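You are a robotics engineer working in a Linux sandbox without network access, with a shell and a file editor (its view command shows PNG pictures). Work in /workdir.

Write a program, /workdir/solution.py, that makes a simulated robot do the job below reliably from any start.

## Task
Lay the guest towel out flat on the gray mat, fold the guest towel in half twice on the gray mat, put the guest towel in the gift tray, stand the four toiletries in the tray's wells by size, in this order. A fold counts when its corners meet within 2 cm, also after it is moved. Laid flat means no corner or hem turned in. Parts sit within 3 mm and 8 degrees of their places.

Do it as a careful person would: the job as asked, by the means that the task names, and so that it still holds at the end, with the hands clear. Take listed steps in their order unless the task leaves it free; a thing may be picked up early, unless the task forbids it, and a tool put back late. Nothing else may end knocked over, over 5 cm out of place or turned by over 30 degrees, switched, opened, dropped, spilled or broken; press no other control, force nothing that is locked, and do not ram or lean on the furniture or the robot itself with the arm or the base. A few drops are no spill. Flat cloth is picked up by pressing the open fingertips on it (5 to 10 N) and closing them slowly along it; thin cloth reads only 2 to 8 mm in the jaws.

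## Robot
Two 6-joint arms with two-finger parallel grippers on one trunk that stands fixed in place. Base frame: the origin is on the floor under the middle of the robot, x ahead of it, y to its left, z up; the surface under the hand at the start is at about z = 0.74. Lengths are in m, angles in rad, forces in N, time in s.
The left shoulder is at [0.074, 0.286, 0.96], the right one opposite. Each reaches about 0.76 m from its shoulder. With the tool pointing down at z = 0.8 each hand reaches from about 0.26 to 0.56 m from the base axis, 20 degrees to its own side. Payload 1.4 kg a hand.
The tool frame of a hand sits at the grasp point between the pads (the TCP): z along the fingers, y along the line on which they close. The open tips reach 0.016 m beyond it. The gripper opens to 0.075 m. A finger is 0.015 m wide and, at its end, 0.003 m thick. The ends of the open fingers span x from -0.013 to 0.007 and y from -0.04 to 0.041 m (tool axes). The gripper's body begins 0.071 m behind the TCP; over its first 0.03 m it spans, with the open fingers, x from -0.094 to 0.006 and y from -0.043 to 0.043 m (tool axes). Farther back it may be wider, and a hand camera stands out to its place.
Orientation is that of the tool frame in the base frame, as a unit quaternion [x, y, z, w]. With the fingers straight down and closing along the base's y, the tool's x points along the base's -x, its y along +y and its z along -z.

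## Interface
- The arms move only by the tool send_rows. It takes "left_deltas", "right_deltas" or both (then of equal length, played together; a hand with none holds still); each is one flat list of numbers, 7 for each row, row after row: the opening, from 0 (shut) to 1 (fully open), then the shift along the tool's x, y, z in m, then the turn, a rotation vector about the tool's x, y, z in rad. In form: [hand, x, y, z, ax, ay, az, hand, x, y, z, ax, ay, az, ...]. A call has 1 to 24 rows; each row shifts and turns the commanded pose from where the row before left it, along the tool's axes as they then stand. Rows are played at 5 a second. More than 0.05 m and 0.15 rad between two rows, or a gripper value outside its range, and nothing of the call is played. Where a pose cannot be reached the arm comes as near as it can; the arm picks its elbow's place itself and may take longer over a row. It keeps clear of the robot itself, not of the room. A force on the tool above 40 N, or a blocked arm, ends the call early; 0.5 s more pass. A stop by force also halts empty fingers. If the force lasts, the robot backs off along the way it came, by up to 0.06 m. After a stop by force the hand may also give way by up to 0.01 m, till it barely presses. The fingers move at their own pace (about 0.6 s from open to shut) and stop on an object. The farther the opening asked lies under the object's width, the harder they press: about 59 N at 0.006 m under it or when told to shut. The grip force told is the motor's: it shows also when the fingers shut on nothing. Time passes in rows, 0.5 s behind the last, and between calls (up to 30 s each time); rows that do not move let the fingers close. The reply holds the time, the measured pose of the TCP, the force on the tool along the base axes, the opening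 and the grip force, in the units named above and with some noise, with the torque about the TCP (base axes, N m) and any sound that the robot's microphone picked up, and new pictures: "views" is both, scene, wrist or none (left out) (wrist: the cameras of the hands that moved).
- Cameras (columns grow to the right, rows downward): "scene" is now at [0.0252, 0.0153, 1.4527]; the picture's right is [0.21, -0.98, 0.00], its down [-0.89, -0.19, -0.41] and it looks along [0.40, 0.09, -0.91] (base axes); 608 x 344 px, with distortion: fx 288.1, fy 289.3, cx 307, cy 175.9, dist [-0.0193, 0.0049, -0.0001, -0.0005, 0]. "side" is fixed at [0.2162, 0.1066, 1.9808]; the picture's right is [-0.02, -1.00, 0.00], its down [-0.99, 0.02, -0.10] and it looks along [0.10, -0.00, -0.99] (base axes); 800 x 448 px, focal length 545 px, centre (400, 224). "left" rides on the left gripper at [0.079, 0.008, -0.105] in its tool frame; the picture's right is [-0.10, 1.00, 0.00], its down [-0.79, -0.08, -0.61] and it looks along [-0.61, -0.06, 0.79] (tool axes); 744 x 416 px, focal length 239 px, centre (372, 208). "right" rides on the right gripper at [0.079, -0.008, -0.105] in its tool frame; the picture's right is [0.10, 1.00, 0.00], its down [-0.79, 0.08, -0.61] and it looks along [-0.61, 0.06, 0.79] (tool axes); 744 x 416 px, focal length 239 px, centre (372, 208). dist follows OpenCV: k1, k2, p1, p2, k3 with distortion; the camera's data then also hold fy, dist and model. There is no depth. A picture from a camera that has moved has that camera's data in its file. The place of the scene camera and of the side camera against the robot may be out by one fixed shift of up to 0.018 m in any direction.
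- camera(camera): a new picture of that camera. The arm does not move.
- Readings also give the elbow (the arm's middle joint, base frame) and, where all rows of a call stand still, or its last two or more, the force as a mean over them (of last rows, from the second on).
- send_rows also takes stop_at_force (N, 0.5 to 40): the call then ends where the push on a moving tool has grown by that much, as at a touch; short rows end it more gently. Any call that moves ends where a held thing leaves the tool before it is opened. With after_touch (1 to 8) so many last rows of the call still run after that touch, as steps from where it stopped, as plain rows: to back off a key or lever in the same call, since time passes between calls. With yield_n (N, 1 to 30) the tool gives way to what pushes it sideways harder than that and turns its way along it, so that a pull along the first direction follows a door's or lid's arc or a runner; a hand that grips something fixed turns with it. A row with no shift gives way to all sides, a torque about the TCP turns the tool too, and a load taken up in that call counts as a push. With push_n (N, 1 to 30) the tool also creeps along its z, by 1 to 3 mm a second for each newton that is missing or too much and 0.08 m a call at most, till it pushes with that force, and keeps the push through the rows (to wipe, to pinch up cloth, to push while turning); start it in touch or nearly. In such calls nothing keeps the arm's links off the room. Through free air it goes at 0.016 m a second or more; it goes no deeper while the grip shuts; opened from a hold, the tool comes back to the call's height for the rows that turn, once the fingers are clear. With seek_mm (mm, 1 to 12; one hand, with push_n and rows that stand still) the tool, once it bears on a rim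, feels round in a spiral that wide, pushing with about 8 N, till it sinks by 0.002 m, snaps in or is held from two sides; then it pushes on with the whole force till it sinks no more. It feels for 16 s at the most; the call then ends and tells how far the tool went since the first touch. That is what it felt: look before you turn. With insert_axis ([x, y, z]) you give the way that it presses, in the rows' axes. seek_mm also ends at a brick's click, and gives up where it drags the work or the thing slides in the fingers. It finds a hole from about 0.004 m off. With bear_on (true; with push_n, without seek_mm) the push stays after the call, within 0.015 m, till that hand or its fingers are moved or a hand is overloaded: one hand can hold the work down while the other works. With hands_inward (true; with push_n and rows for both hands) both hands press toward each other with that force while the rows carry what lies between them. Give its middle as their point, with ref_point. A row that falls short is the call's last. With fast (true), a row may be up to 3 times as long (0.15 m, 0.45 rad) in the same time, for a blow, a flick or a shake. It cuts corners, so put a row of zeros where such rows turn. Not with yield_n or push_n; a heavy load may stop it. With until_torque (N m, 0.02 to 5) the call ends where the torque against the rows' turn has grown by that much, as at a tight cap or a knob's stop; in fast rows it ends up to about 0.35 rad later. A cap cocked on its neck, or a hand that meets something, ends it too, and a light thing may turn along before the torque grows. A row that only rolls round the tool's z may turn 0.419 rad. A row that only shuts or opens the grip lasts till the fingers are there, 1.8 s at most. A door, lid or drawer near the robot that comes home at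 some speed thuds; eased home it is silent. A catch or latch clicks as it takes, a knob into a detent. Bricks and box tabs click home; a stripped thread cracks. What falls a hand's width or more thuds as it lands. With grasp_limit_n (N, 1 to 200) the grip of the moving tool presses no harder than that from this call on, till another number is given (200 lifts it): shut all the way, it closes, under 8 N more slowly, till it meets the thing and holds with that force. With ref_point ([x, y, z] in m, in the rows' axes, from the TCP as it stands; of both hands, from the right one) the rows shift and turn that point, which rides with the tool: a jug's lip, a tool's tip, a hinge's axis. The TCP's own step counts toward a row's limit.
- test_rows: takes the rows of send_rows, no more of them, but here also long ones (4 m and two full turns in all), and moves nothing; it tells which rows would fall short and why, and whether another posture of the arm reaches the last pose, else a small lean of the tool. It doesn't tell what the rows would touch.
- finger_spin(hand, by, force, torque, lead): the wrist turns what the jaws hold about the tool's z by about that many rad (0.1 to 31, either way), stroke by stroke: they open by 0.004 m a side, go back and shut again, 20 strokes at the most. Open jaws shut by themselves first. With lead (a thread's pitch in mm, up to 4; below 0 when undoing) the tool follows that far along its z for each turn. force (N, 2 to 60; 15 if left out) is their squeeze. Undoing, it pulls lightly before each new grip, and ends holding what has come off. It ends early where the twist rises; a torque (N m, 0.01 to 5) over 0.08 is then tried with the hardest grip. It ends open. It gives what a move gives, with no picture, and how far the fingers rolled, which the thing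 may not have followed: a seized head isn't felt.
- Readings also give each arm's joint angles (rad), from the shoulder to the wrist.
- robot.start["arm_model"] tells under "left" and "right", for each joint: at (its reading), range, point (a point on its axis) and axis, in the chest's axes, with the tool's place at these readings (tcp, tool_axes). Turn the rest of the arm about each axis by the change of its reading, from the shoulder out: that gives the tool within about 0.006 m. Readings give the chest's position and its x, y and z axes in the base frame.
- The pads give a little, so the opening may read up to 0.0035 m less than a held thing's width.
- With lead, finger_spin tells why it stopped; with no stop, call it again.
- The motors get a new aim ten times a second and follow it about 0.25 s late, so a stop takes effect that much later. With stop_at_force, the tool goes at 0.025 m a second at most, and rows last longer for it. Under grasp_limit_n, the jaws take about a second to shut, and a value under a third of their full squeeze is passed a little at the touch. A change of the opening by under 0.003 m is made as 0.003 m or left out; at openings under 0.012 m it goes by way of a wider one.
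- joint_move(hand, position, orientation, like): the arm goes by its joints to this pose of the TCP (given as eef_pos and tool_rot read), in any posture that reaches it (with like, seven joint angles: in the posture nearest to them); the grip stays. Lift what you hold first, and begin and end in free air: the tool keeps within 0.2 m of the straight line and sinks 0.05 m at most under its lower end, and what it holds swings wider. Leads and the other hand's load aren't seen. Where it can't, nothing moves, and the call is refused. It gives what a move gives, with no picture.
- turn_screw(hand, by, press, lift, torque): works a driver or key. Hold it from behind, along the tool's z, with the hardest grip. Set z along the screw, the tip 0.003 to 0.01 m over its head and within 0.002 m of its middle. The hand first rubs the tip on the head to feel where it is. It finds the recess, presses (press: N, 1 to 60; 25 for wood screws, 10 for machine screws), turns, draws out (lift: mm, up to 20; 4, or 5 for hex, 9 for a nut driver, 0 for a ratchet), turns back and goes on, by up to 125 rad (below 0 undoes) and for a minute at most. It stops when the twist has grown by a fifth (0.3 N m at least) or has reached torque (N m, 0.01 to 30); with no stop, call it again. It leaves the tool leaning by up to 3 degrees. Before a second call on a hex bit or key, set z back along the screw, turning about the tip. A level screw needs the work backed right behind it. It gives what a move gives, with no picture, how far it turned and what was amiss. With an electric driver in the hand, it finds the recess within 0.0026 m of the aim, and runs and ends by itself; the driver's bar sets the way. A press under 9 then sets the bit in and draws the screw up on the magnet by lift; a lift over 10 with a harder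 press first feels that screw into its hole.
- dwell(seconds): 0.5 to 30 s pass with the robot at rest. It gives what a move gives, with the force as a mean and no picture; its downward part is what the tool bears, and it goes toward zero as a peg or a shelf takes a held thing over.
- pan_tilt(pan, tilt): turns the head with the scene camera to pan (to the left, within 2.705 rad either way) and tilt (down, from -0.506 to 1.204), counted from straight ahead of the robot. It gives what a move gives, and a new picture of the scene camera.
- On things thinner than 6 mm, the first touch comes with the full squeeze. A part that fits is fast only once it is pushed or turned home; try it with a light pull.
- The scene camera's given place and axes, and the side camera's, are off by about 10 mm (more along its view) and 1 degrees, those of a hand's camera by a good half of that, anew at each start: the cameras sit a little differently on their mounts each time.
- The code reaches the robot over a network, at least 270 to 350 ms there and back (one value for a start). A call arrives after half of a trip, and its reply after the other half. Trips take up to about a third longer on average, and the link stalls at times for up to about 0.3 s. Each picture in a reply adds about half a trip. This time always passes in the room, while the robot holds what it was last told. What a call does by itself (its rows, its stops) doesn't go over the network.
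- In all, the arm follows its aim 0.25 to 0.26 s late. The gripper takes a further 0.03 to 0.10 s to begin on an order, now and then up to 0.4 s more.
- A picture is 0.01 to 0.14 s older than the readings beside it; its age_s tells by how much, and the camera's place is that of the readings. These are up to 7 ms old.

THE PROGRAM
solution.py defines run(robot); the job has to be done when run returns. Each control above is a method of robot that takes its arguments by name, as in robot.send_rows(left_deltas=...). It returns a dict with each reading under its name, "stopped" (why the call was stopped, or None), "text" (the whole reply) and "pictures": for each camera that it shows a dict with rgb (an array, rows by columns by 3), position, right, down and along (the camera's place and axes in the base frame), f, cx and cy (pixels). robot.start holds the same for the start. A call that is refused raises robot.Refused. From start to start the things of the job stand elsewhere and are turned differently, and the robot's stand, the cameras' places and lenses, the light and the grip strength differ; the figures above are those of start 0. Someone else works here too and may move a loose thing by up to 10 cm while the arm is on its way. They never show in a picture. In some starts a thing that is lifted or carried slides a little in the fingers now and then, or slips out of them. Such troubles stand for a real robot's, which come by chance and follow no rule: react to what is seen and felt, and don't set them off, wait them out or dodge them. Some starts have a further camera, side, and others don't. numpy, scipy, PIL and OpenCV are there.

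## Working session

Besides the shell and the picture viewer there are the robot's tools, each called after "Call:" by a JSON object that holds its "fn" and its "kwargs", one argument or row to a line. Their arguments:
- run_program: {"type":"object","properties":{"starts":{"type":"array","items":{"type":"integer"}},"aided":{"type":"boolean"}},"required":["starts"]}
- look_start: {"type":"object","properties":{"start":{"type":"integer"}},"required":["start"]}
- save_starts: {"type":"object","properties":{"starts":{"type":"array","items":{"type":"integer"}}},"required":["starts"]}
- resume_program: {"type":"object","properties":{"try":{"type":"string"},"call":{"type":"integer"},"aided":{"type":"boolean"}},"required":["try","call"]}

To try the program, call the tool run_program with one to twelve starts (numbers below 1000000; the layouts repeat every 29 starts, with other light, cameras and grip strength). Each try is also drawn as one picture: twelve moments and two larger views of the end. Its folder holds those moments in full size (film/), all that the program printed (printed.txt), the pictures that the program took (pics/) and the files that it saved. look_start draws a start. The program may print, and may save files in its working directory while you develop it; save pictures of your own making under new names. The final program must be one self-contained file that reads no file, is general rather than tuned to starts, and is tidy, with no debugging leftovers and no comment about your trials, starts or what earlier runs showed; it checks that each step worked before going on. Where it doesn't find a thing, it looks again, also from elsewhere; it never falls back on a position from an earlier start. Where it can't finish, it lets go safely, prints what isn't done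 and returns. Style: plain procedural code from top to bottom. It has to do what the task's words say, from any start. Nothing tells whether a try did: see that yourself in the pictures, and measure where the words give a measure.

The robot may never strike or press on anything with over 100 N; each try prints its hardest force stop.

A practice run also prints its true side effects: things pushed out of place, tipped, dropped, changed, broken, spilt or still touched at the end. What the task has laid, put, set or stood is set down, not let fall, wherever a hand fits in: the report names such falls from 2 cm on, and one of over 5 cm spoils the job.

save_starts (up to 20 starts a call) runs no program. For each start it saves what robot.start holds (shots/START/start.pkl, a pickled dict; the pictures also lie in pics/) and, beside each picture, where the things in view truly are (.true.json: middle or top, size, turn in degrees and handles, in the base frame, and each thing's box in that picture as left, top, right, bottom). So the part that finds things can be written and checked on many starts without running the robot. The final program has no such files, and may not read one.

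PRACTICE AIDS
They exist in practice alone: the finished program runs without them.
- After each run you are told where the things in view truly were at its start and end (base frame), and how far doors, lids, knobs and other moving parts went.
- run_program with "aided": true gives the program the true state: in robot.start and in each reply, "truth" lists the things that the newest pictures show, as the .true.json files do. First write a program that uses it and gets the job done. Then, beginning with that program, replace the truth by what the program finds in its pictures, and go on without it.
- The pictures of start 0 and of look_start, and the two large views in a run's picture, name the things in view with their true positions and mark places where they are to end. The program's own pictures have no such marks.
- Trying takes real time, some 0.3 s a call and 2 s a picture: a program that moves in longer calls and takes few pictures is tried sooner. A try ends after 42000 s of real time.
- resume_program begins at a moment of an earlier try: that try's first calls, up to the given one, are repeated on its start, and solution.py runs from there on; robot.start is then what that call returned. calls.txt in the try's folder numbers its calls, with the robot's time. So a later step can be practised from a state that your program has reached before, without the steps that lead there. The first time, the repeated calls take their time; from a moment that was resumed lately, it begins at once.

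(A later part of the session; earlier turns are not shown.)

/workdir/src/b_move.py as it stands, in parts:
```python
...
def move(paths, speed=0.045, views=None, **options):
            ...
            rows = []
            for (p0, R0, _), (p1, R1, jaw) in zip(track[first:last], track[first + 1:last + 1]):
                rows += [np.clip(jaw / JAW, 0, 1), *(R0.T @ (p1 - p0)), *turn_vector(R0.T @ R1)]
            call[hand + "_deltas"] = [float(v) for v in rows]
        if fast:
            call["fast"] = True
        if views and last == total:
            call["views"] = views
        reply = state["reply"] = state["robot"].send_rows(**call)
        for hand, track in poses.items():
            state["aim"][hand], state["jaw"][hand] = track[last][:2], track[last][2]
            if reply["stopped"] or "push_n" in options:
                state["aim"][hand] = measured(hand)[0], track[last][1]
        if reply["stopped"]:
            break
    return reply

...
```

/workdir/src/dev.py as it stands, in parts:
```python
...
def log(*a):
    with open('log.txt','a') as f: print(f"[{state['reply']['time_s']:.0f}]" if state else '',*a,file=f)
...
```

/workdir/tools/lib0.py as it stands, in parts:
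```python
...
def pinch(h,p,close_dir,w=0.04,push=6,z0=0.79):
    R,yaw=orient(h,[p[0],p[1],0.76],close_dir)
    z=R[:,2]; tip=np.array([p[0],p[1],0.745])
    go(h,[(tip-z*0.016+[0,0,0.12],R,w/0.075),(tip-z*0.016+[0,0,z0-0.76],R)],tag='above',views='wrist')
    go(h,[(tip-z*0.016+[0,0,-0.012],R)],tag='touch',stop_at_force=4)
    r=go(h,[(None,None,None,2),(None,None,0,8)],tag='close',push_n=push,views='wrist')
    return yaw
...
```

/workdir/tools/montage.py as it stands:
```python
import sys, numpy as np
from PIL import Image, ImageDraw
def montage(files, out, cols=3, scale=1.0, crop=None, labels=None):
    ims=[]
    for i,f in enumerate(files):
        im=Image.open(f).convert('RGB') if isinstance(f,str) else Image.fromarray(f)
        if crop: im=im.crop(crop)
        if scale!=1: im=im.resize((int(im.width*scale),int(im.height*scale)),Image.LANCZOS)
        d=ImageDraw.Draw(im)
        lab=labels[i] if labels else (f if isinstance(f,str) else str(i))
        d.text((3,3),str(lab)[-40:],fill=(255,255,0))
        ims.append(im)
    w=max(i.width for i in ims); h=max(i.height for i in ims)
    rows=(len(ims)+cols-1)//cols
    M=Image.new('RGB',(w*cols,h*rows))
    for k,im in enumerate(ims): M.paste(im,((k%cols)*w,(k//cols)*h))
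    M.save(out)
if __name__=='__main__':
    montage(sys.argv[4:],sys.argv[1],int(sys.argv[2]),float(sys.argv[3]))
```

```bash
cd /workdir; for n in 0 7 9 29 36 38 58 65 67; do echo == $n; grep -v "^  #" runs/005_start$n/log.txt | grep -v "servo\|start\|mount" | cut -c1-200; tail -2 runs/005_start$n/log.txt | grep -o "real=[0-9]*"; done
```

```text
== 0
[3] variant 0
[14] held {'left': 0.0042}
[21] C moved TOWEL [[0.351, 0.474, 0.743], [0.254, 0.329, 0.743], [0.256, 0.088, 0.751], [0.32, 0.324, 0.761]] open 0.43 top 0.778 edges [0.174 0.241 0.245 0.154] diag [0.398 0.069]
[42] held {'left': 0.0027, 'right': 0.0027}
[46] hung TOWEL [[0.291, 0.466, 0.829], [0.316, 0.427, 1.042], [0.324, 0.1, 1.005], [0.356, 0.31, 0.959]] open 0.23 top 1.042 edges [0.218 0.329 0.217 0.213] diag [0.407 0.149]
[51] laid TOWEL [[0.276, 0.482, 0.743], [0.454, 0.43, 0.774], [0.453, 0.092, 0.742], [0.297, 0.106, 0.746]] open 0.76 top 0.774 edges [0.188 0.34  0.157 0.377] diag [0.428 0.361]
[57] released TOWEL [[0.277, 0.482, 0.743], [0.535, 0.458, 0.743], [0.46, 0.094, 0.755], [0.296, 0.107, 0.747]] open 0.89 top 0.767 edges [0.259 0.372 0.165 0.376] diag [0.429 0.425]
[71] held {'left': 0.0036, 'right': 0.0}
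[75] folded TOWEL [[0.52, 0.467, 0.771], [0.538, 0.471, 0.743], [0.481, 0.098, 0.743], [0.26, 0.224, 0.746]] open 0.64 top 0.775 edges [0.034 0.377 0.254 0.357] diag [0.372 0.372]
[80] fold1 TOWEL [[0.543, 0.462, 0.773], [0.538, 0.471, 0.743], [0.481, 0.098, 0.743], [0.259, 0.224, 0.747]] open 0.64 top 0.775 edges [0.032 0.377 0.255 0.371] diag [0.37  0.373]
[90] held {'left': 0.0039}
[94] folded TOWEL [[0.453, 0.104, 0.748], [0.385, 0.227, 0.812], [0.482, 0.11, 0.743], [0.258, 0.229, 0.748]] open 0.33 top 0.812 edges [0.154 0.167 0.254 0.232] diag [0.03  0.142]
[98] fold2 TOWEL [[0.453, 0.104, 0.749], [0.376, 0.233, 0.802], [0.482, 0.11, 0.743], [0.257, 0.229, 0.748]] open 0.34 top 0.802 edges [0.159 0.173 0.255 0.232] diag [0.03  0.131]
real=744
== 7
[3] variant 1
[14] held {'left': 0.0023}
[21] C moved TOWEL [[0.342, 0.482, 0.743], [0.261, 0.328, 0.743], [0.265, 0.109, 0.743], [0.346, 0.343, 0.783]] open 0.43 top 0.784 edges [0.174 0.219 0.251 0.145] diag [0.381 0.095]
[42] held {'left': 0.0049, 'right': 0.0027}
[46] hung TOWEL [[0.345, 0.463, 0.831], [0.317, 0.425, 1.001], [0.311, 0.122, 0.998], [0.365, 0.298, 0.924]] open 0.21 top 1.036 edges [0.176 0.303 0.198 0.19 ] diag [0.381 0.156]
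[52] laid TOWEL [[0.44, 0.459, 0.745], [0.234, 0.416, 0.743], [0.231, 0.109, 0.747], [0.406, 0.282, 0.752]] open 0.7 top 0.771 edges [0.21  0.307 0.246 0.18 ] diag [0.408 0.218]
[57] released TOWEL [[0.468, 0.46, 0.746], [0.227, 0.445, 0.743], [0.234, 0.109, 0.761], [0.407, 0.282, 0.752]] open 0.78 top 0.765 edges [0.241 0.337 0.245 0.188] diag [0.422 0.243]
real=509
== 9
[3] variant 2
[14] held {'left': 0.0038}
[22] C moved TOWEL [[0.366, 0.467, 0.743], [0.254, 0.327, 0.743], [0.257, 0.094, 0.766], [0.333, 0.328, 0.771]] open 0.41 top 0.779 edges [0.179 0.234 0.246 0.146] diag [0.389 0.084]
[43] held {'left': 0.0026, 'right': 0.0026}
[46] hung TOWEL [[0.298, 0.461, 0.81], [0.322, 0.437, 1.041], [0.311, 0.108, 1.021], [0.332, 0.301, 0.932]] open 0.22 top 1.049 edges [0.233 0.33  0.214 0.204] diag [0.411 0.175]
[51] laid TOWEL [[0.256, 0.465, 0.743], [0.458, 0.434, 0.769], [0.446, 0.093, 0.755], [0.304, 0.092, 0.747]] open 0.77 top 0.775 edges [0.206 0.341 0.142 0.376] diag [0.418 0.376]
[57] released TOWEL [[0.256, 0.466, 0.743], [0.514, 0.454, 0.744], [0.449, 0.097, 0.743], [0.301, 0.093, 0.747]] open 0.82 top 0.767 edges [0.258 0.363 0.148 0.376] diag [0.416 0.419]
[74] held {'left': 0.0035, 'right': 0.0026}
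[77] folded TOWEL [[0.492, 0.449, 0.767], [0.522, 0.461, 0.743], [0.448, 0.098, 0.753], [0.418, 0.1, 0.76]] open 0.38 top 0.773 edges [0.04  0.371 0.031 0.357] diag [0.354 0.376]
[84] fold1 TOWEL [[0.579, 0.432, 0.745], [0.522, 0.461, 0.743], [0.448, 0.097, 0.751], [0.465, 0.091, 0.769]] open 0.47 top 0.778 edges [0.064 0.372 0.025 0.36 ] diag [0.36  0.375]
[94] held {'left': 0.0042}
[98] folded TOWEL [[0.535, 0.103, 0.759], [0.408, 0.211, 0.782], [0.444, 0.08, 0.743], [0.452, 0.067, 0.759]] open 0.26 top 0.789 edges [0.168 0.141 0.022 0.09 ] diag [0.095 0.152]
[104] fold2 TOWEL [[0.533, 0.093, 0.743], [0.409, 0.212, 0.782], [0.444, 0.079, 0.743], [0.452, 0.067, 0.755]] open 0.27 top 0.8 edges [0.176 0.143 0.019 0.086] diag [0.09  0.154]
real=818
== 29
[3] variant 3
[14] held {'left': 0.0038}
[21] C moved TOWEL [[0.344, 0.468, 0.743], [0.254, 0.319, 0.743], [0.254, 0.087, 0.757], [0.325, 0.324, 0.773]] open 0.42 top 0.78 edges [0.174 0.232 0.248 0.148] diag [0.392 0.077]
[42] held {'left': 0.0026, 'right': 0.0038}
[47] hung TOWEL [[0.345, 0.422, 0.821], [0.311, 0.416, 1.033], [0.314, 0.115, 1.052], [0.378, 0.263, 0.936]] open 0.23 top 1.063 edges [0.215 0.302 0.199 0.199] diag [0.385 0.193]
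[52] laid TOWEL [[0.463, 0.449, 0.744], [0.235, 0.409, 0.766], [0.244, 0.12, 0.784], [0.419, 0.259, 0.752]] open 0.64 top 0.785 edges [0.233 0.29  0.226 0.195] diag [0.397 0.238]
[57] released TOWEL [[0.466, 0.45, 0.744], [0.216, 0.433, 0.743], [0.252, 0.094, 0.757], [0.425, 0.259, 0.753]] open 0.72 top 0.773 edges [0.251 0.341 0.239 0.196] diag [0.416 0.272]
real=513
== 36
[3] variant 4
[14] held {'left': 0.0027}
[21] C moved TOWEL [[0.351, 0.481, 0.743], [0.265, 0.329, 0.743], [0.24, 0.121, 0.752], [0.349, 0.346, 0.777]] open 0.42 top 0.78 edges [0.175 0.21  0.251 0.139] diag [0.377 0.092]
[43] held {'left': 0.0032, 'right': 0.0034}
[46] hung TOWEL [[0.319, 0.486, 0.851], [0.319, 0.438, 1.006], [0.326, 0.104, 1.0], [0.359, 0.273, 0.883]] open 0.24 top 1.035 edges [0.162 0.334 0.208 0.219] diag [0.41 0.21]
[52] laid TOWEL [[0.331, 0.498, 0.743], [0.448, 0.435, 0.749], [0.454, 0.097, 0.742], [0.425, 0.248, 0.743]] open 0.59 top 0.769 edges [0.133 0.338 0.154 0.267] diag [0.419 0.189]
[56] released TOWEL [[0.331, 0.498, 0.743], [0.444, 0.45, 0.756], [0.449, 0.1, 0.749], [0.425, 0.248, 0.743]] open 0.61 top 0.769 edges [0.123 0.35  0.15  0.267] diag [0.415 0.203]
real=518
== 38
[3] variant 5
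[14] held {'left': 0.0035}
[21] C moved TOWEL [[0.366, 0.468, 0.743], [0.253, 0.332, 0.743], [0.256, 0.094, 0.766], [0.333, 0.327, 0.773]] open 0.42 top 0.779 edges [0.177 0.239 0.245 0.148] diag [0.391 0.086]
[37] held {'left': 0.0026, 'right': 0.0024}
[42] hung TOWEL [[0.276, 0.46, 0.822], [0.322, 0.437, 1.041], [0.295, 0.136, 1.016], [0.377, 0.286, 0.9]] open 0.28 top 1.041 edges [0.225 0.303 0.207 0.216] diag [0.378 0.214]
[47] laid TOWEL [[0.473, 0.462, 0.747], [0.246, 0.428, 0.77], [0.224, 0.122, 0.747], [0.427, 0.259, 0.751]] open 0.78 top 0.77 edges [0.231 0.308 0.245 0.208] diag [0.421 0.248]
[52] released TOWEL [[0.472, 0.462, 0.747], [0.237, 0.452, 0.745], [0.23, 0.109, 0.76], [0.427, 0.259, 0.752]] open 0.81 top 0.768 edges [0.235 0.343 0.248 0.208] diag [0.428 0.271]
[72] held {'left': 0.0024, 'right': 0.0026}
[75] folded TOWEL [[0.48, 0.464, 0.745], [0.456, 0.451, 0.775], [0.385, 0.263, 0.765], [0.441, 0.275, 0.749]] open 0.38 top 0.786 edges [0.041 0.201 0.059 0.193] diag [0.223 0.179]
[80] fold1 TOWEL [[0.481, 0.465, 0.743], [0.469, 0.468, 0.771], [0.487, 0.325, 0.75], [0.442, 0.27, 0.748]] open 0.4 top 0.777 edges [0.031 0.146 0.071 0.199] diag [0.14  0.201]
[100] held {'left': 0.0031}
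[103] folded TOWEL [[0.479, 0.243, 0.768], [0.448, 0.209, 0.786], [0.471, 0.323, 0.751], [0.436, 0.262, 0.748]] open 0.25 top 0.798 edges [0.049 0.121 0.07  0.051] diag [0.082 0.066]
[108] fold2 TOWEL [[0.472, 0.248, 0.767], [0.441, 0.209, 0.782], [0.471, 0.323, 0.749], [0.435, 0.263, 0.748]] open 0.26 top 0.798 edges [0.052 0.122 0.07  0.044] diag [0.077 0.064]
real=862
== 58
[3] variant 6
[14] held {'left': 0.0037}
[22] C moved TOWEL [[0.364, 0.465, 0.743], [0.251, 0.323, 0.743], [0.257, 0.088, 0.762], [0.325, 0.325, 0.763]] open 0.41 top 0.779 edges [0.181 0.236 0.247 0.147] diag [0.392 0.077]
[43] held {'left': 0.0026, 'right': 0.003}
[46] hung TOWEL [[0.35, 0.471, 0.822], [0.321, 0.429, 1.04], [0.314, 0.101, 0.992], [0.379, 0.319, 0.928]] open 0.22 top 1.04 edges [0.224 0.332 0.236 0.188] diag [0.409 0.167]
[52] laid TOWEL [[0.279, 0.46, 0.743], [0.453, 0.428, 0.77], [0.439, 0.102, 0.755], [0.403, 0.31, 0.743]] open 0.57 top 0.776 edges [0.179 0.327 0.211 0.195] diag [0.392 0.131]
[57] released TOWEL [[0.289, 0.461, 0.743], [0.454, 0.446, 0.75], [0.429, 0.099, 0.76], [0.405, 0.309, 0.743]] open 0.58 top 0.781 edges [0.166 0.348 0.212 0.191] diag [0.389 0.146]
real=517
== 65
[4] variant 7
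[19] held {'left': 0.0022}
[26] C moved TOWEL [[0.34, 0.48, 0.743], [0.263, 0.322, 0.743], [0.268, 0.107, 0.743], [0.343, 0.342, 0.783]] open 0.44 top 0.785 edges [0.176 0.215 0.25  0.144] diag [0.38  0.092]
[48] held {'left': 0.0, 'right': 0.0}
[53] hung TOWEL [[0.337, 0.476, 0.743], [0.253, 0.32, 0.743], [0.259, 0.112, 0.743], [0.342, 0.343, 0.781]] open 0.45 top 0.783 edges [0.177 0.208 0.248 0.138] diag [0.372 0.099]
[58] laid TOWEL [[0.337, 0.476, 0.743], [0.253, 0.32, 0.743], [0.259, 0.112, 0.743], [0.342, 0.343, 0.781]] open 0.45 top 0.783 edges [0.177 0.208 0.248 0.138] diag [0.372 0.099]
[62] released TOWEL [[0.337, 0.476, 0.743], [0.253, 0.32, 0.743], [0.259, 0.112, 0.743], [0.342, 0.343, 0.781]] open 0.45 top 0.783 edges [0.177 0.208 0.248 0.138] diag [0.372 0.099]
real=482
== 67
[3] variant 8
[18] held {'left': 0.0038}
[26] C moved TOWEL [[0.364, 0.467, 0.743], [0.252, 0.331, 0.743], [0.259, 0.085, 0.755], [0.331, 0.326, 0.771]] open 0.42 top 0.779 edges [0.176 0.246 0.252 0.147] diag [0.396 0.084]
[46] held {'left': 0.0024, 'right': 0.0038}
[50] hung TOWEL [[0.288, 0.442, 0.821], [0.323, 0.434, 1.041], [0.313, 0.113, 1.016], [0.336, 0.317, 0.93]] open 0.25 top 1.044 edges [0.223 0.322 0.223 0.173] diag [0.383 0.162]
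[55] laid TOWEL [[0.268, 0.469, 0.743], [0.46, 0.433, 0.771], [0.446, 0.096, 0.747], [0.451, 0.296, 0.743]] open 0.6 top 0.772 edges [0.197 0.338 0.2   0.252] diag [0.413 0.14 ]
[60] released TOWEL [[0.269, 0.468, 0.743], [0.524, 0.458, 0.746], [0.541, 0.117, 0.745], [0.451, 0.298, 0.743]] open 0.73 top 0.772 edges [0.255 0.341 0.202 0.249] diag [0.444 0.176]
real=504
```

```bash
cd /workdir; cat runs/005_start9/log.txt | cut -c1-250 | grep "^  #" | sed -n '1,40p' | sed 's/send_rows //; s/_deltas//g; s/stopped in //' | cut -c1-210; python3 - <<'E'
import sys,glob; sys.path.insert(0,'tools')
from montage import montage
fs=[];
for n in [0,7,9,38,58]:
    f=sorted(glob.glob(f'runs/005_start{n}/pics/*_scene.png'))[2:8]
    fs+=f+[f[-1]]*(6-len(f))
montage(fs,'tmp/m.png',6,1.15,crop=(150,30,430,270),labels=[f[9:].replace('/pics','') for f in fs])
E
```

```text
  #1 t=1.6 real=5 pan_tilt {'pan': 0.55, 'tilt': 1.05}  ['001_scene.png']
  #2 t=3.4 real=12 {'left': 4, 'right': 4, 'fast': True, 'views': 'wrist'} l [0.3919, 0.3, 0.9758] F[5.1, 0.6, 2.2] w0.0749 g0.0 r [0.3507, -0.3298, 0.9772] F[4.5, 0.0, 2.0] w0.0749 g0.1  ['002_left.png', '002_
  #3 t=5.9 real=20 {'left': 6, 'fast': True, 'views': 'wrist'} l [0.297, 0.2806, 0.8108] F[0.1, 1.2, 2.0] w0.0749 g0.2  ['003_left.png']
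  #4 t=7.3 real=24 {'left': 2} l [0.3066, 0.2811, 0.782] F[-4.9, -0.1, 1.9] w0.0406 g0.0  []
  #5 t=9.6 real=40 {'stop_at_force': 4, 'left': 1} l [0.3102, 0.2812, 0.7597] F[4.1, -1.1, -0.9] w0.0403 g0.0 row 1 (left hand): the force on the tool changed by as much []
  #6 t=12.8 real=77 {'push_n': 6, 'left': 7} l [0.3097, 0.2805, 0.758] F[-1.8, 0.7, 10.5] w0.0038 g48.3  []
  #7 t=14.1 real=92 {'left': 2, 'views': 'wrist'} l [0.3144, 0.28, 0.7832] F[-0.2, 0.2, -3.4] w0.0038 g48.1  ['009_left.png']
  #8 t=17.1 real=129 {'left': 10, 'views': 'wrist'} l [0.2681, 0.1042, 0.766] F[-2.6, 3.1, 1.9] w0.0035 g46.9  ['010_left.png']
  #9 t=19.3 real=156 {'left': 3, 'views': 'wrist'} l [0.2779, 0.0969, 0.8328] F[0.2, 0.6, -2.8] w0.0294 g0.0  ['011_left.png']
  #10 t=21.7 real=164 {'left': 7, 'fast': True, 'views': 'scene'} l [0.1561, 0.583, 0.9772] F[-0.7, -1.7, -1.1] w0.0749 g0.1  ['013_scene.png']
  #11 t=24.9 real=174 {'left': 11, 'right': 11, 'fast': True, 'views': 'wrist'} l [0.2581, 0.3274, 0.8101] F[-0.6, 0.4, 4.0] w0.0749 g0.1 r [0.2562, 0.0979, 0.8099] F[-4.6, -10.0, 0.6] w0.0749 g0.1  ['014_left.
  #12 t=26.5 real=180 {'left': 2, 'right': 2} l [0.2655, 0.331, 0.7804] F[-1.6, -2.1, 1.4] w0.0403 g0.0 r [0.2722, 0.1076, 0.7806] F[-5.2, -10.3, 1.0] w0.0397 g0.2  []
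  #13 t=28.6 real=205 {'stop_at_force': 4, 'left': 1} l [0.2679, 0.3319, 0.7591] F[3.5, 1.8, 0.0] w0.0403 g0.1 row 1 (left hand): the force on the tool changed by as much []
  #14 t=30.6 real=229 {'stop_at_force': 4, 'right': 1} r [0.2717, 0.1073, 0.7676] F[1.4, 2.7, 0.3] w0.0397 g0.1 row 1 (right hand): the force on the tool changed by as muc []
  #15 t=38.0 real=326 {'push_n': 6, 'left': 7} l [0.2686, 0.3292, 0.7582] F[0.4, 1.1, 7.7] w0.0077 g7.0  []
  #16 t=40.9 real=366 {'push_n': 6, 'right': 7} r [0.2735, 0.1062, 0.7659] F[3.5, 6.1, 9.4] w0.0029 g54.1  []
  #17 t=42.6 real=389 {'left': 2, 'right': 2, 'views': 'wrist'} l [0.2686, 0.3319, 0.785] F[-0.1, -0.1, -3.9] w0.0026 g47.1 r [0.274, 0.1081, 0.7879] F[-1.7, -3.1, -2.0] w0.0026 g54.0  ['022_left.png', '022_rig
  #18 t=46.1 real=423 {'left': 11, 'right': 11, 'views': 'both'} l [0.3289, 0.4398, 1.0417] F[-5.0, -3.7, -6.1] w0.0026 g47.0 r [0.3253, 0.1144, 1.034] F[2.5, 3.6, -0.6] w0.0026 g54.5  ['023_left.png', '023_rig
  #19 t=51.4 real=462 {'left': 19, 'right': 19, 'views': 'both'} l [0.4644, 0.4367, 0.7684] F[-9.4, -3.9, 2.3] w0.0026 g47.2 r [0.4557, 0.108, 0.764] F[-7.9, -7.7, 4.8] w0.0026 g53.9  ['024_left.png', '024_righ
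  #20 t=54.5 real=484 {'left': 3, 'right': 3, 'views': 'wrist'} l [0.4671, 0.4381, 0.8333] F[-1.1, -0.4, -3.2] w0.0294 g0.0 r [0.4572, 0.1064, 0.8273] F[1.0, 0.8, -2.9] w0.0298 g0.0  ['025_left.png', '025_right
  #21 t=57.1 real=491 {'left': 7, 'right': 7, 'fast': True, 'views': 'scene'} l [0.1524, 0.5877, 0.9771] F[-1.4, -5.9, -1.9] w0.0749 g0.1 r [0.2984, -0.2176, 0.9727] F[0.3, -0.4, -3.6] w0.0749 g0.1  ['026_scene
  #22 t=60.1 real=498 {'left': 10, 'right': 10, 'fast': True, 'views': 'wrist'} l [0.2574, 0.4648, 0.809] F[1.4, -0.6, 3.0] w0.0749 g0.1 r [0.3017, 0.0964, 0.8074] F[-0.2, -0.3, 2.7] w0.0749 g0.1  ['027_left.pn
  #23 t=61.8 real=503 {'left': 2, 'right': 2} l [0.2632, 0.4517, 0.7805] F[-1.0, 1.2, 2.3] w0.0397 g0.1 r [0.3135, 0.0964, 0.7761] F[-7.8, -10.2, 1.1] w0.0394 g0.0  []
  #24 t=64.0 real=512 {'stop_at_force': 4, 'left': 1} l [0.2638, 0.4513, 0.7582] F[2.7, 0.1, 0.9] w0.0397 g0.1 row 1 (left hand): the force on the tool changed by as much []
  #25 t=65.9 real=524 {'stop_at_force': 4, 'right': 1} r [0.3139, 0.0976, 0.7654] F[-6.4, -8.2, 1.0] w0.0394 g0.0 row 1 (right hand): the force on the tool changed by as muc []
  #26 t=69.1 real=548 {'push_n': 6, 'left': 7} l [0.263, 0.4519, 0.7576] F[2.3, 0.7, 8.7] w0.0035 g45.0  []
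  #27 t=72.3 real=576 {'push_n': 6, 'right': 7} r [0.312, 0.1042, 0.7623] F[3.8, 6.8, 8.7] w0.0029 g42.5  []
  #28 t=73.6 real=591 {'left': 2, 'right': 2, 'views': 'wrist'} l [0.266, 0.4516, 0.7842] F[0.7, -0.4, -3.8] w0.0035 g45.3 r [0.3157, 0.103, 0.7813] F[-0.5, 2.5, -4.4] w0.0026 g41.8  ['035_left.png', '035_right
  #29 t=77.3 real=633 {'left': 13, 'right': 13, 'views': 'both'} l [0.5031, 0.4372, 0.7759] F[-11.0, -2.8, 1.0] w0.0035 g45.1 r [0.4328, 0.0998, 0.7741] F[-10.2, -8.7, 1.2] w0.0026 g41.4  ['036_left.png', '036_
  #30 t=80.3 real=665 {'left': 3, 'right': 3, 'views': 'wrist'} l [0.5093, 0.4395, 0.84] F[1.5, 0.1, -2.7] w0.0294 g0.1 r [0.435, 0.0992, 0.8388] F[0.1, 0.1, -2.9] w0.0298 g0.1  ['037_left.png', '037_right.png'
  #31 t=83.5 real=676 {'left': 10, 'right': 10, 'fast': True, 'views': 'scene'} l [0.1564, 0.582, 0.9786] F[-1.6, -7.2, -2.4] w0.0746 g0.0 r [0.3, -0.2236, 0.9758] F[-3.1, -0.3, -3.5] w0.0749 g0.1  ['038_scene.
  #32 t=86.3 real=684 {'left': 9, 'fast': True, 'views': 'wrist'} l [0.4333, 0.4487, 0.8066] F[2.8, 0.5, 1.1] w0.0746 g0.0  ['039_left.png']
  #33 t=87.7 real=688 {'left': 2} l [0.4472, 0.4481, 0.7772] F[-9.2, -1.6, 1.9] w0.0496 g0.1  []
  #34 t=89.6 real=697 {'stop_at_force': 4, 'left': 1} l [0.4497, 0.4494, 0.7642] F[7.0, 3.2, -1.1] w0.0496 g0.1 row 1 (left hand): the force on the tool changed by as much []
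  #35 t=93.2 real=725 {'push_n': 6, 'left': 7} l [0.4477, 0.4457, 0.7612] F[-6.0, -2.7, 9.7] w0.0048 g53.5  []
  #36 t=94.5 real=734 {'left': 2, 'views': 'wrist'} l [0.4508, 0.4468, 0.7812] F[3.6, 0.1, -3.4] w0.0042 g53.9  ['044_left.png']
  #37 t=98.4 real=776 {'left': 15, 'views': 'both'} l [0.4131, 0.1146, 0.7852] F[-7.6, 2.9, 1.0] w0.0042 g54.2  ['045_left.png', '045_scene.png']
  #38 t=101.2 real=806 {'left': 3, 'views': 'wrist'} l [0.4202, 0.1127, 0.8491] F[1.9, 0.7, -2.8] w0.0301 g0.0  ['046_left.png']
  #39 t=103.6 real=818 {'left': 7, 'fast': True, 'views': 'scene'} l [0.1613, 0.592, 0.9774] F[-1.9, -2.7, -1.1] w0.0749 g0.0  ['047_scene.png']
```

View /workdir/tmp/m.png

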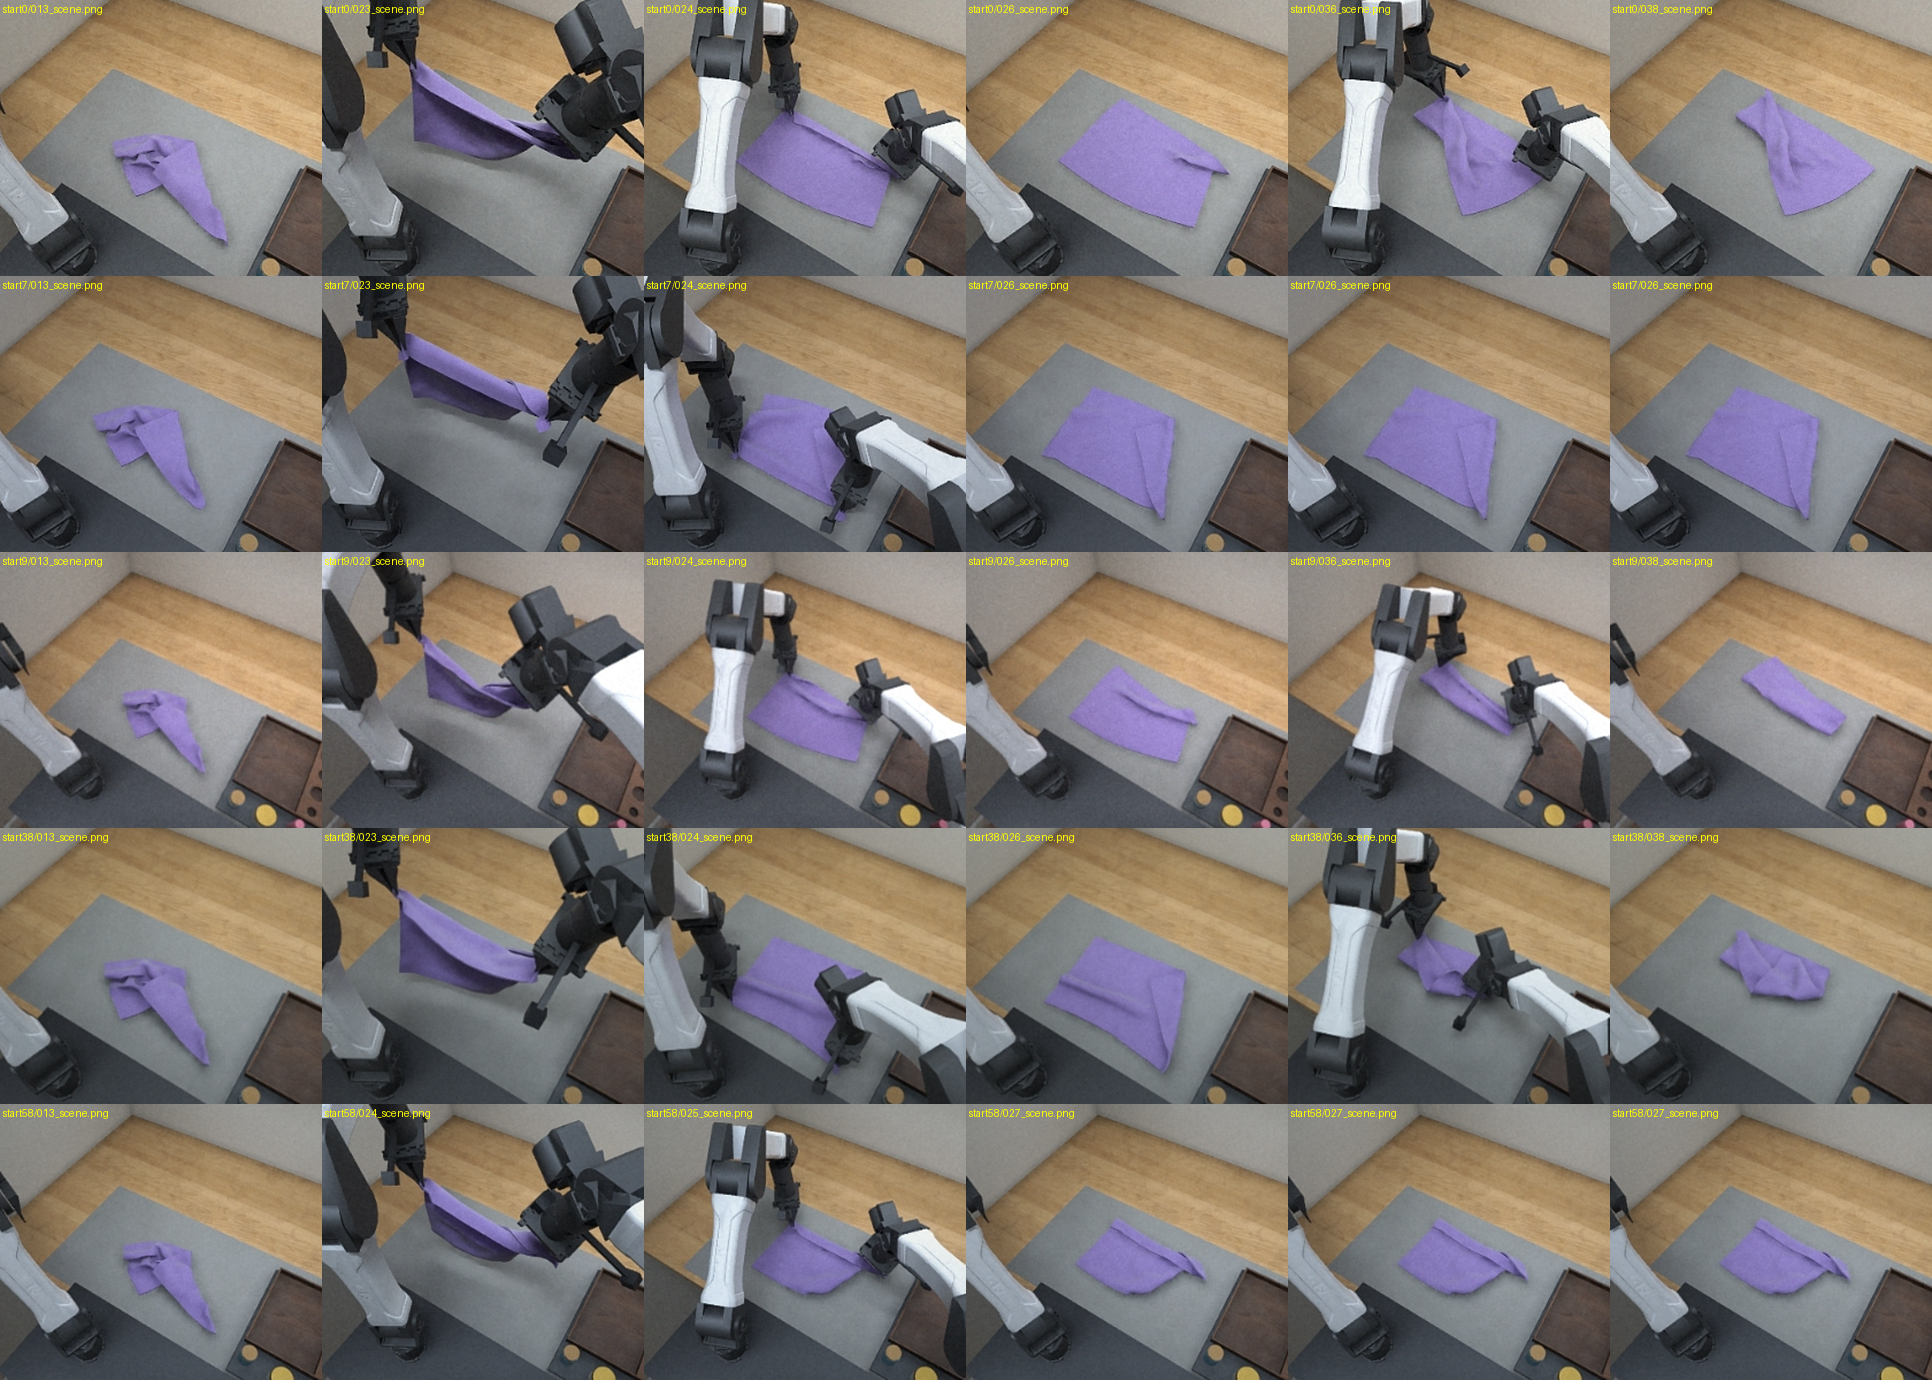

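```bash
cd /workdir
python3 - <<'E'
import sys,glob; sys.path.insert(0,'tools')
from montage import montage
fs=[];
for n,h,ks in [(9,'left',['014','022','024','025','027','035','036','037']),(9,'right',['014','022','024','025','027','035','036','037'])]:
    fs+=[f'runs/005_start{n}/pics/{k}_{h}.png' for k in ks]
for n,h in[(0,'left'),(0,'right')]:
    fs+=sorted(glob.glob(f'runs/005_start{n}/pics/*_{h}.png'))[{'left':slice(11,15),'right':slice(7,11)}[h]]
montage(fs,'tmp/m.png',4,1.1,crop=(172,20,572,290),labels=[f[9:].replace('/pics','') for f in fs])
E
```

```text
(no output)
```

View /workdir/tmp/m.png

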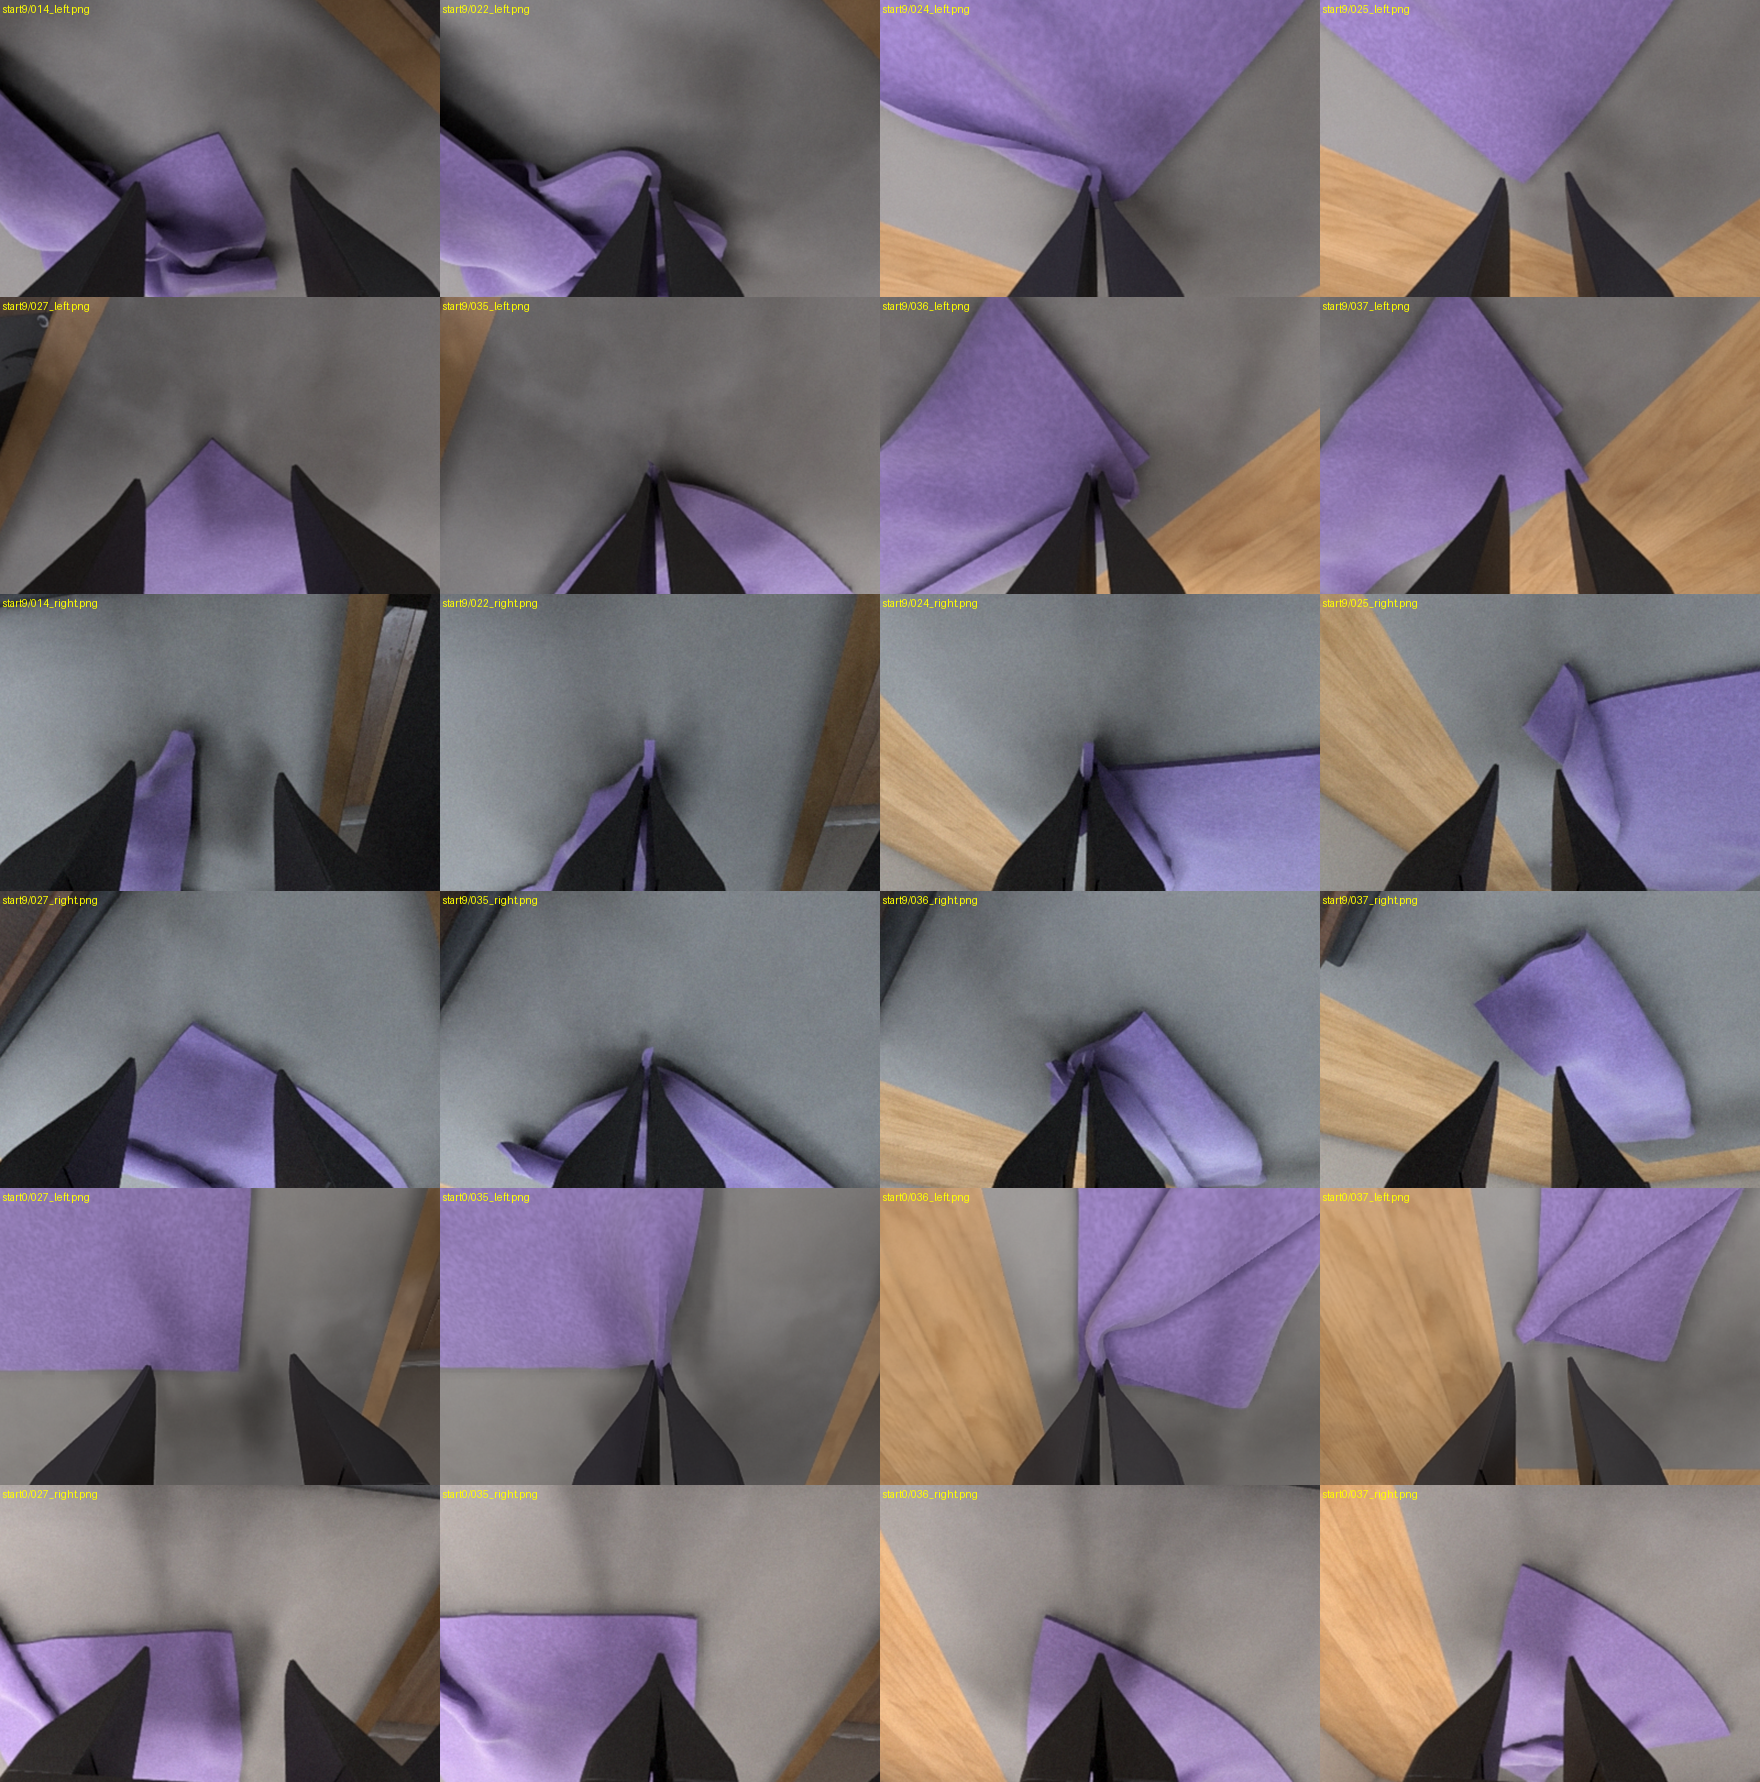

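```bash
cd /workdir; grep "^  #\|servo" runs/005_start65/log.txt | sed -n '4,22p' | sed 's/send_rows //; s/_deltas//g; s/stopped in //' | cut -c1-200; python3 - <<'E'
import sys,glob; sys.path.insert(0,'tools')
from montage import montage
fs=sorted(glob.glob('runs/005_start65/pics/*_left.png'))[6:8]+sorted(glob.glob('runs/005_start65/pics/*_right.png'))[2:4]
montage(fs,'tmp/m.png',4,1.1,crop=(172,20,572,290),labels=[f[9:].replace('/pics','') for f in fs])
fs=sorted(glob.glob('runs/005_start1/pics/*_right.png'))[2:8]+sorted(glob.glob('runs/005_start25/pics/*_right.png'))[2:5]
montage(fs,'tmp/m2.png',3,0.85,labels=[f[9:].replace('/pics','') for f in fs])
E
```

```text
[6] servo left [0.294 0.279] -> [0.2984 0.276 ]
  #4 t=7.3 real=25 {'left': 2} l [0.315, 0.2804, 0.7814] F[-4.0, 1.0, 1.8] w0.0396 g0.1  []
  #5 t=9.5 real=43 {'stop_at_force': 4, 'left': 1} l [0.3182, 0.2796, 0.7598] F[5.7, -0.6, -0.1] w0.0396 g0.0 row 1 (left hand): the force on the tool changed by as much []
  #6 t=17.3 real=156 {'push_n': 6, 'left': 7} l [0.3173, 0.2771, 0.7578] F[0.4, 0.8, 10.2] w0.0068 g5.4  []
  #7 t=19.1 real=178 {'left': 2, 'views': 'wrist'} l [0.3199, 0.2762, 0.7816] F[0.3, -0.4, -4.3] w0.0022 g52.6  ['009_left.png']
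  #8 t=22.1 real=212 {'left': 10, 'views': 'wrist'} l [0.268, 0.1035, 0.7654] F[-3.2, 2.2, 2.2] w0.0024 g52.9  ['010_left.png']
  #9 t=23.9 real=233 {'left': 3, 'views': 'wrist'} l [0.2777, 0.0964, 0.8313] F[0.1, -0.2, -3.7] w0.0304 g0.1  ['011_left.png']
  #10 t=26.3 real=242 {'left': 7, 'fast': True, 'views': 'scene'} l [0.1536, 0.5866, 0.9745] F[-1.1, -0.1, -0.5] w0.075 g0.1  ['013_scene.png']
  #11 t=29.5 real=253 {'left': 11, 'right': 11, 'fast': True, 'views': 'wrist'} l [0.2679, 0.3248, 0.8087] F[-0.5, 1.1, 2.0] w0.075 g0.1 r [0.272, 0.1098, 0.8115] F[-6.0, -10.3, 0.6] w0.075 g0.0  ['01
[30] servo left [0.263 0.322] -> [0.2671 0.3248]
[30] servo right [0.268 0.107] -> [0.2703 0.1188]
  #12 t=31.1 real=258 {'left': 2, 'right': 2} l [0.2822, 0.3342, 0.7774] F[-3.9, -1.9, 1.3] w0.0396 g0.1 r [0.2786, 0.1406, 0.78] F[-3.0, -6.4, 0.4] w0.0396 g0.1  []
  #13 t=33.1 real=277 {'stop_at_force': 4, 'left': 1} l [0.285, 0.3358, 0.7606] F[4.7, 0.7, -1.1] w0.0396 g0.1 row 1 (left hand): the force on the tool changed by as much []
  #14 t=34.3 real=291 {'stop_at_force': 4, 'right': 1} r [0.2774, 0.1368, 0.7798] F[-0.7, -5.3, -0.9] w0.0396 g0.1 row 1 (right hand): the force on the tool changed by as muc []
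  #15 t=42.1 real=380 {'push_n': 6, 'left': 7} l [0.2856, 0.3322, 0.7585] F[3.2, 1.6, 10.2] w0.0 g10.7  []
  #16 t=46.0 real=423 {'push_n': 6, 'right': 7} r [0.2767, 0.1344, 0.7627] F[0.7, 2.7, 8.2] w0.0 g36.6  []
  #17 t=47.9 real=439 {'left': 2, 'right': 2, 'views': 'wrist'} l [0.2851, 0.334, 0.7832] F[-0.2, 0.4, -1.1] w0.0 g11.0 r [0.2781, 0.137, 0.7839] F[0.6, 1.9, 0.0] w0.0 g37.1 row 2 (left hand): the hel
  #18 t=52.6 real=453 {'left': 18, 'right': 18, 'views': 'both'} l [0.3296, 0.4388, 1.0438] F[-4.7, -3.4, -5.4] w0.0 g10.8 r [0.3285, 0.1102, 1.0419] F[5.9, 8.5, 5.3] w0.0 g36.8  ['024_left.png', '024
  #19 t=58.2 real=468 {'left': 21, 'right': 21, 'views': 'both'} l [0.2502, 0.4305, 0.7724] F[2.6, 1.1, -1.3] w0.0 g11.3 r [0.253, 0.1111, 0.7705] F[3.6, 5.8, -1.9] w0.0 g37.1  ['025_left.png', '025_r
```

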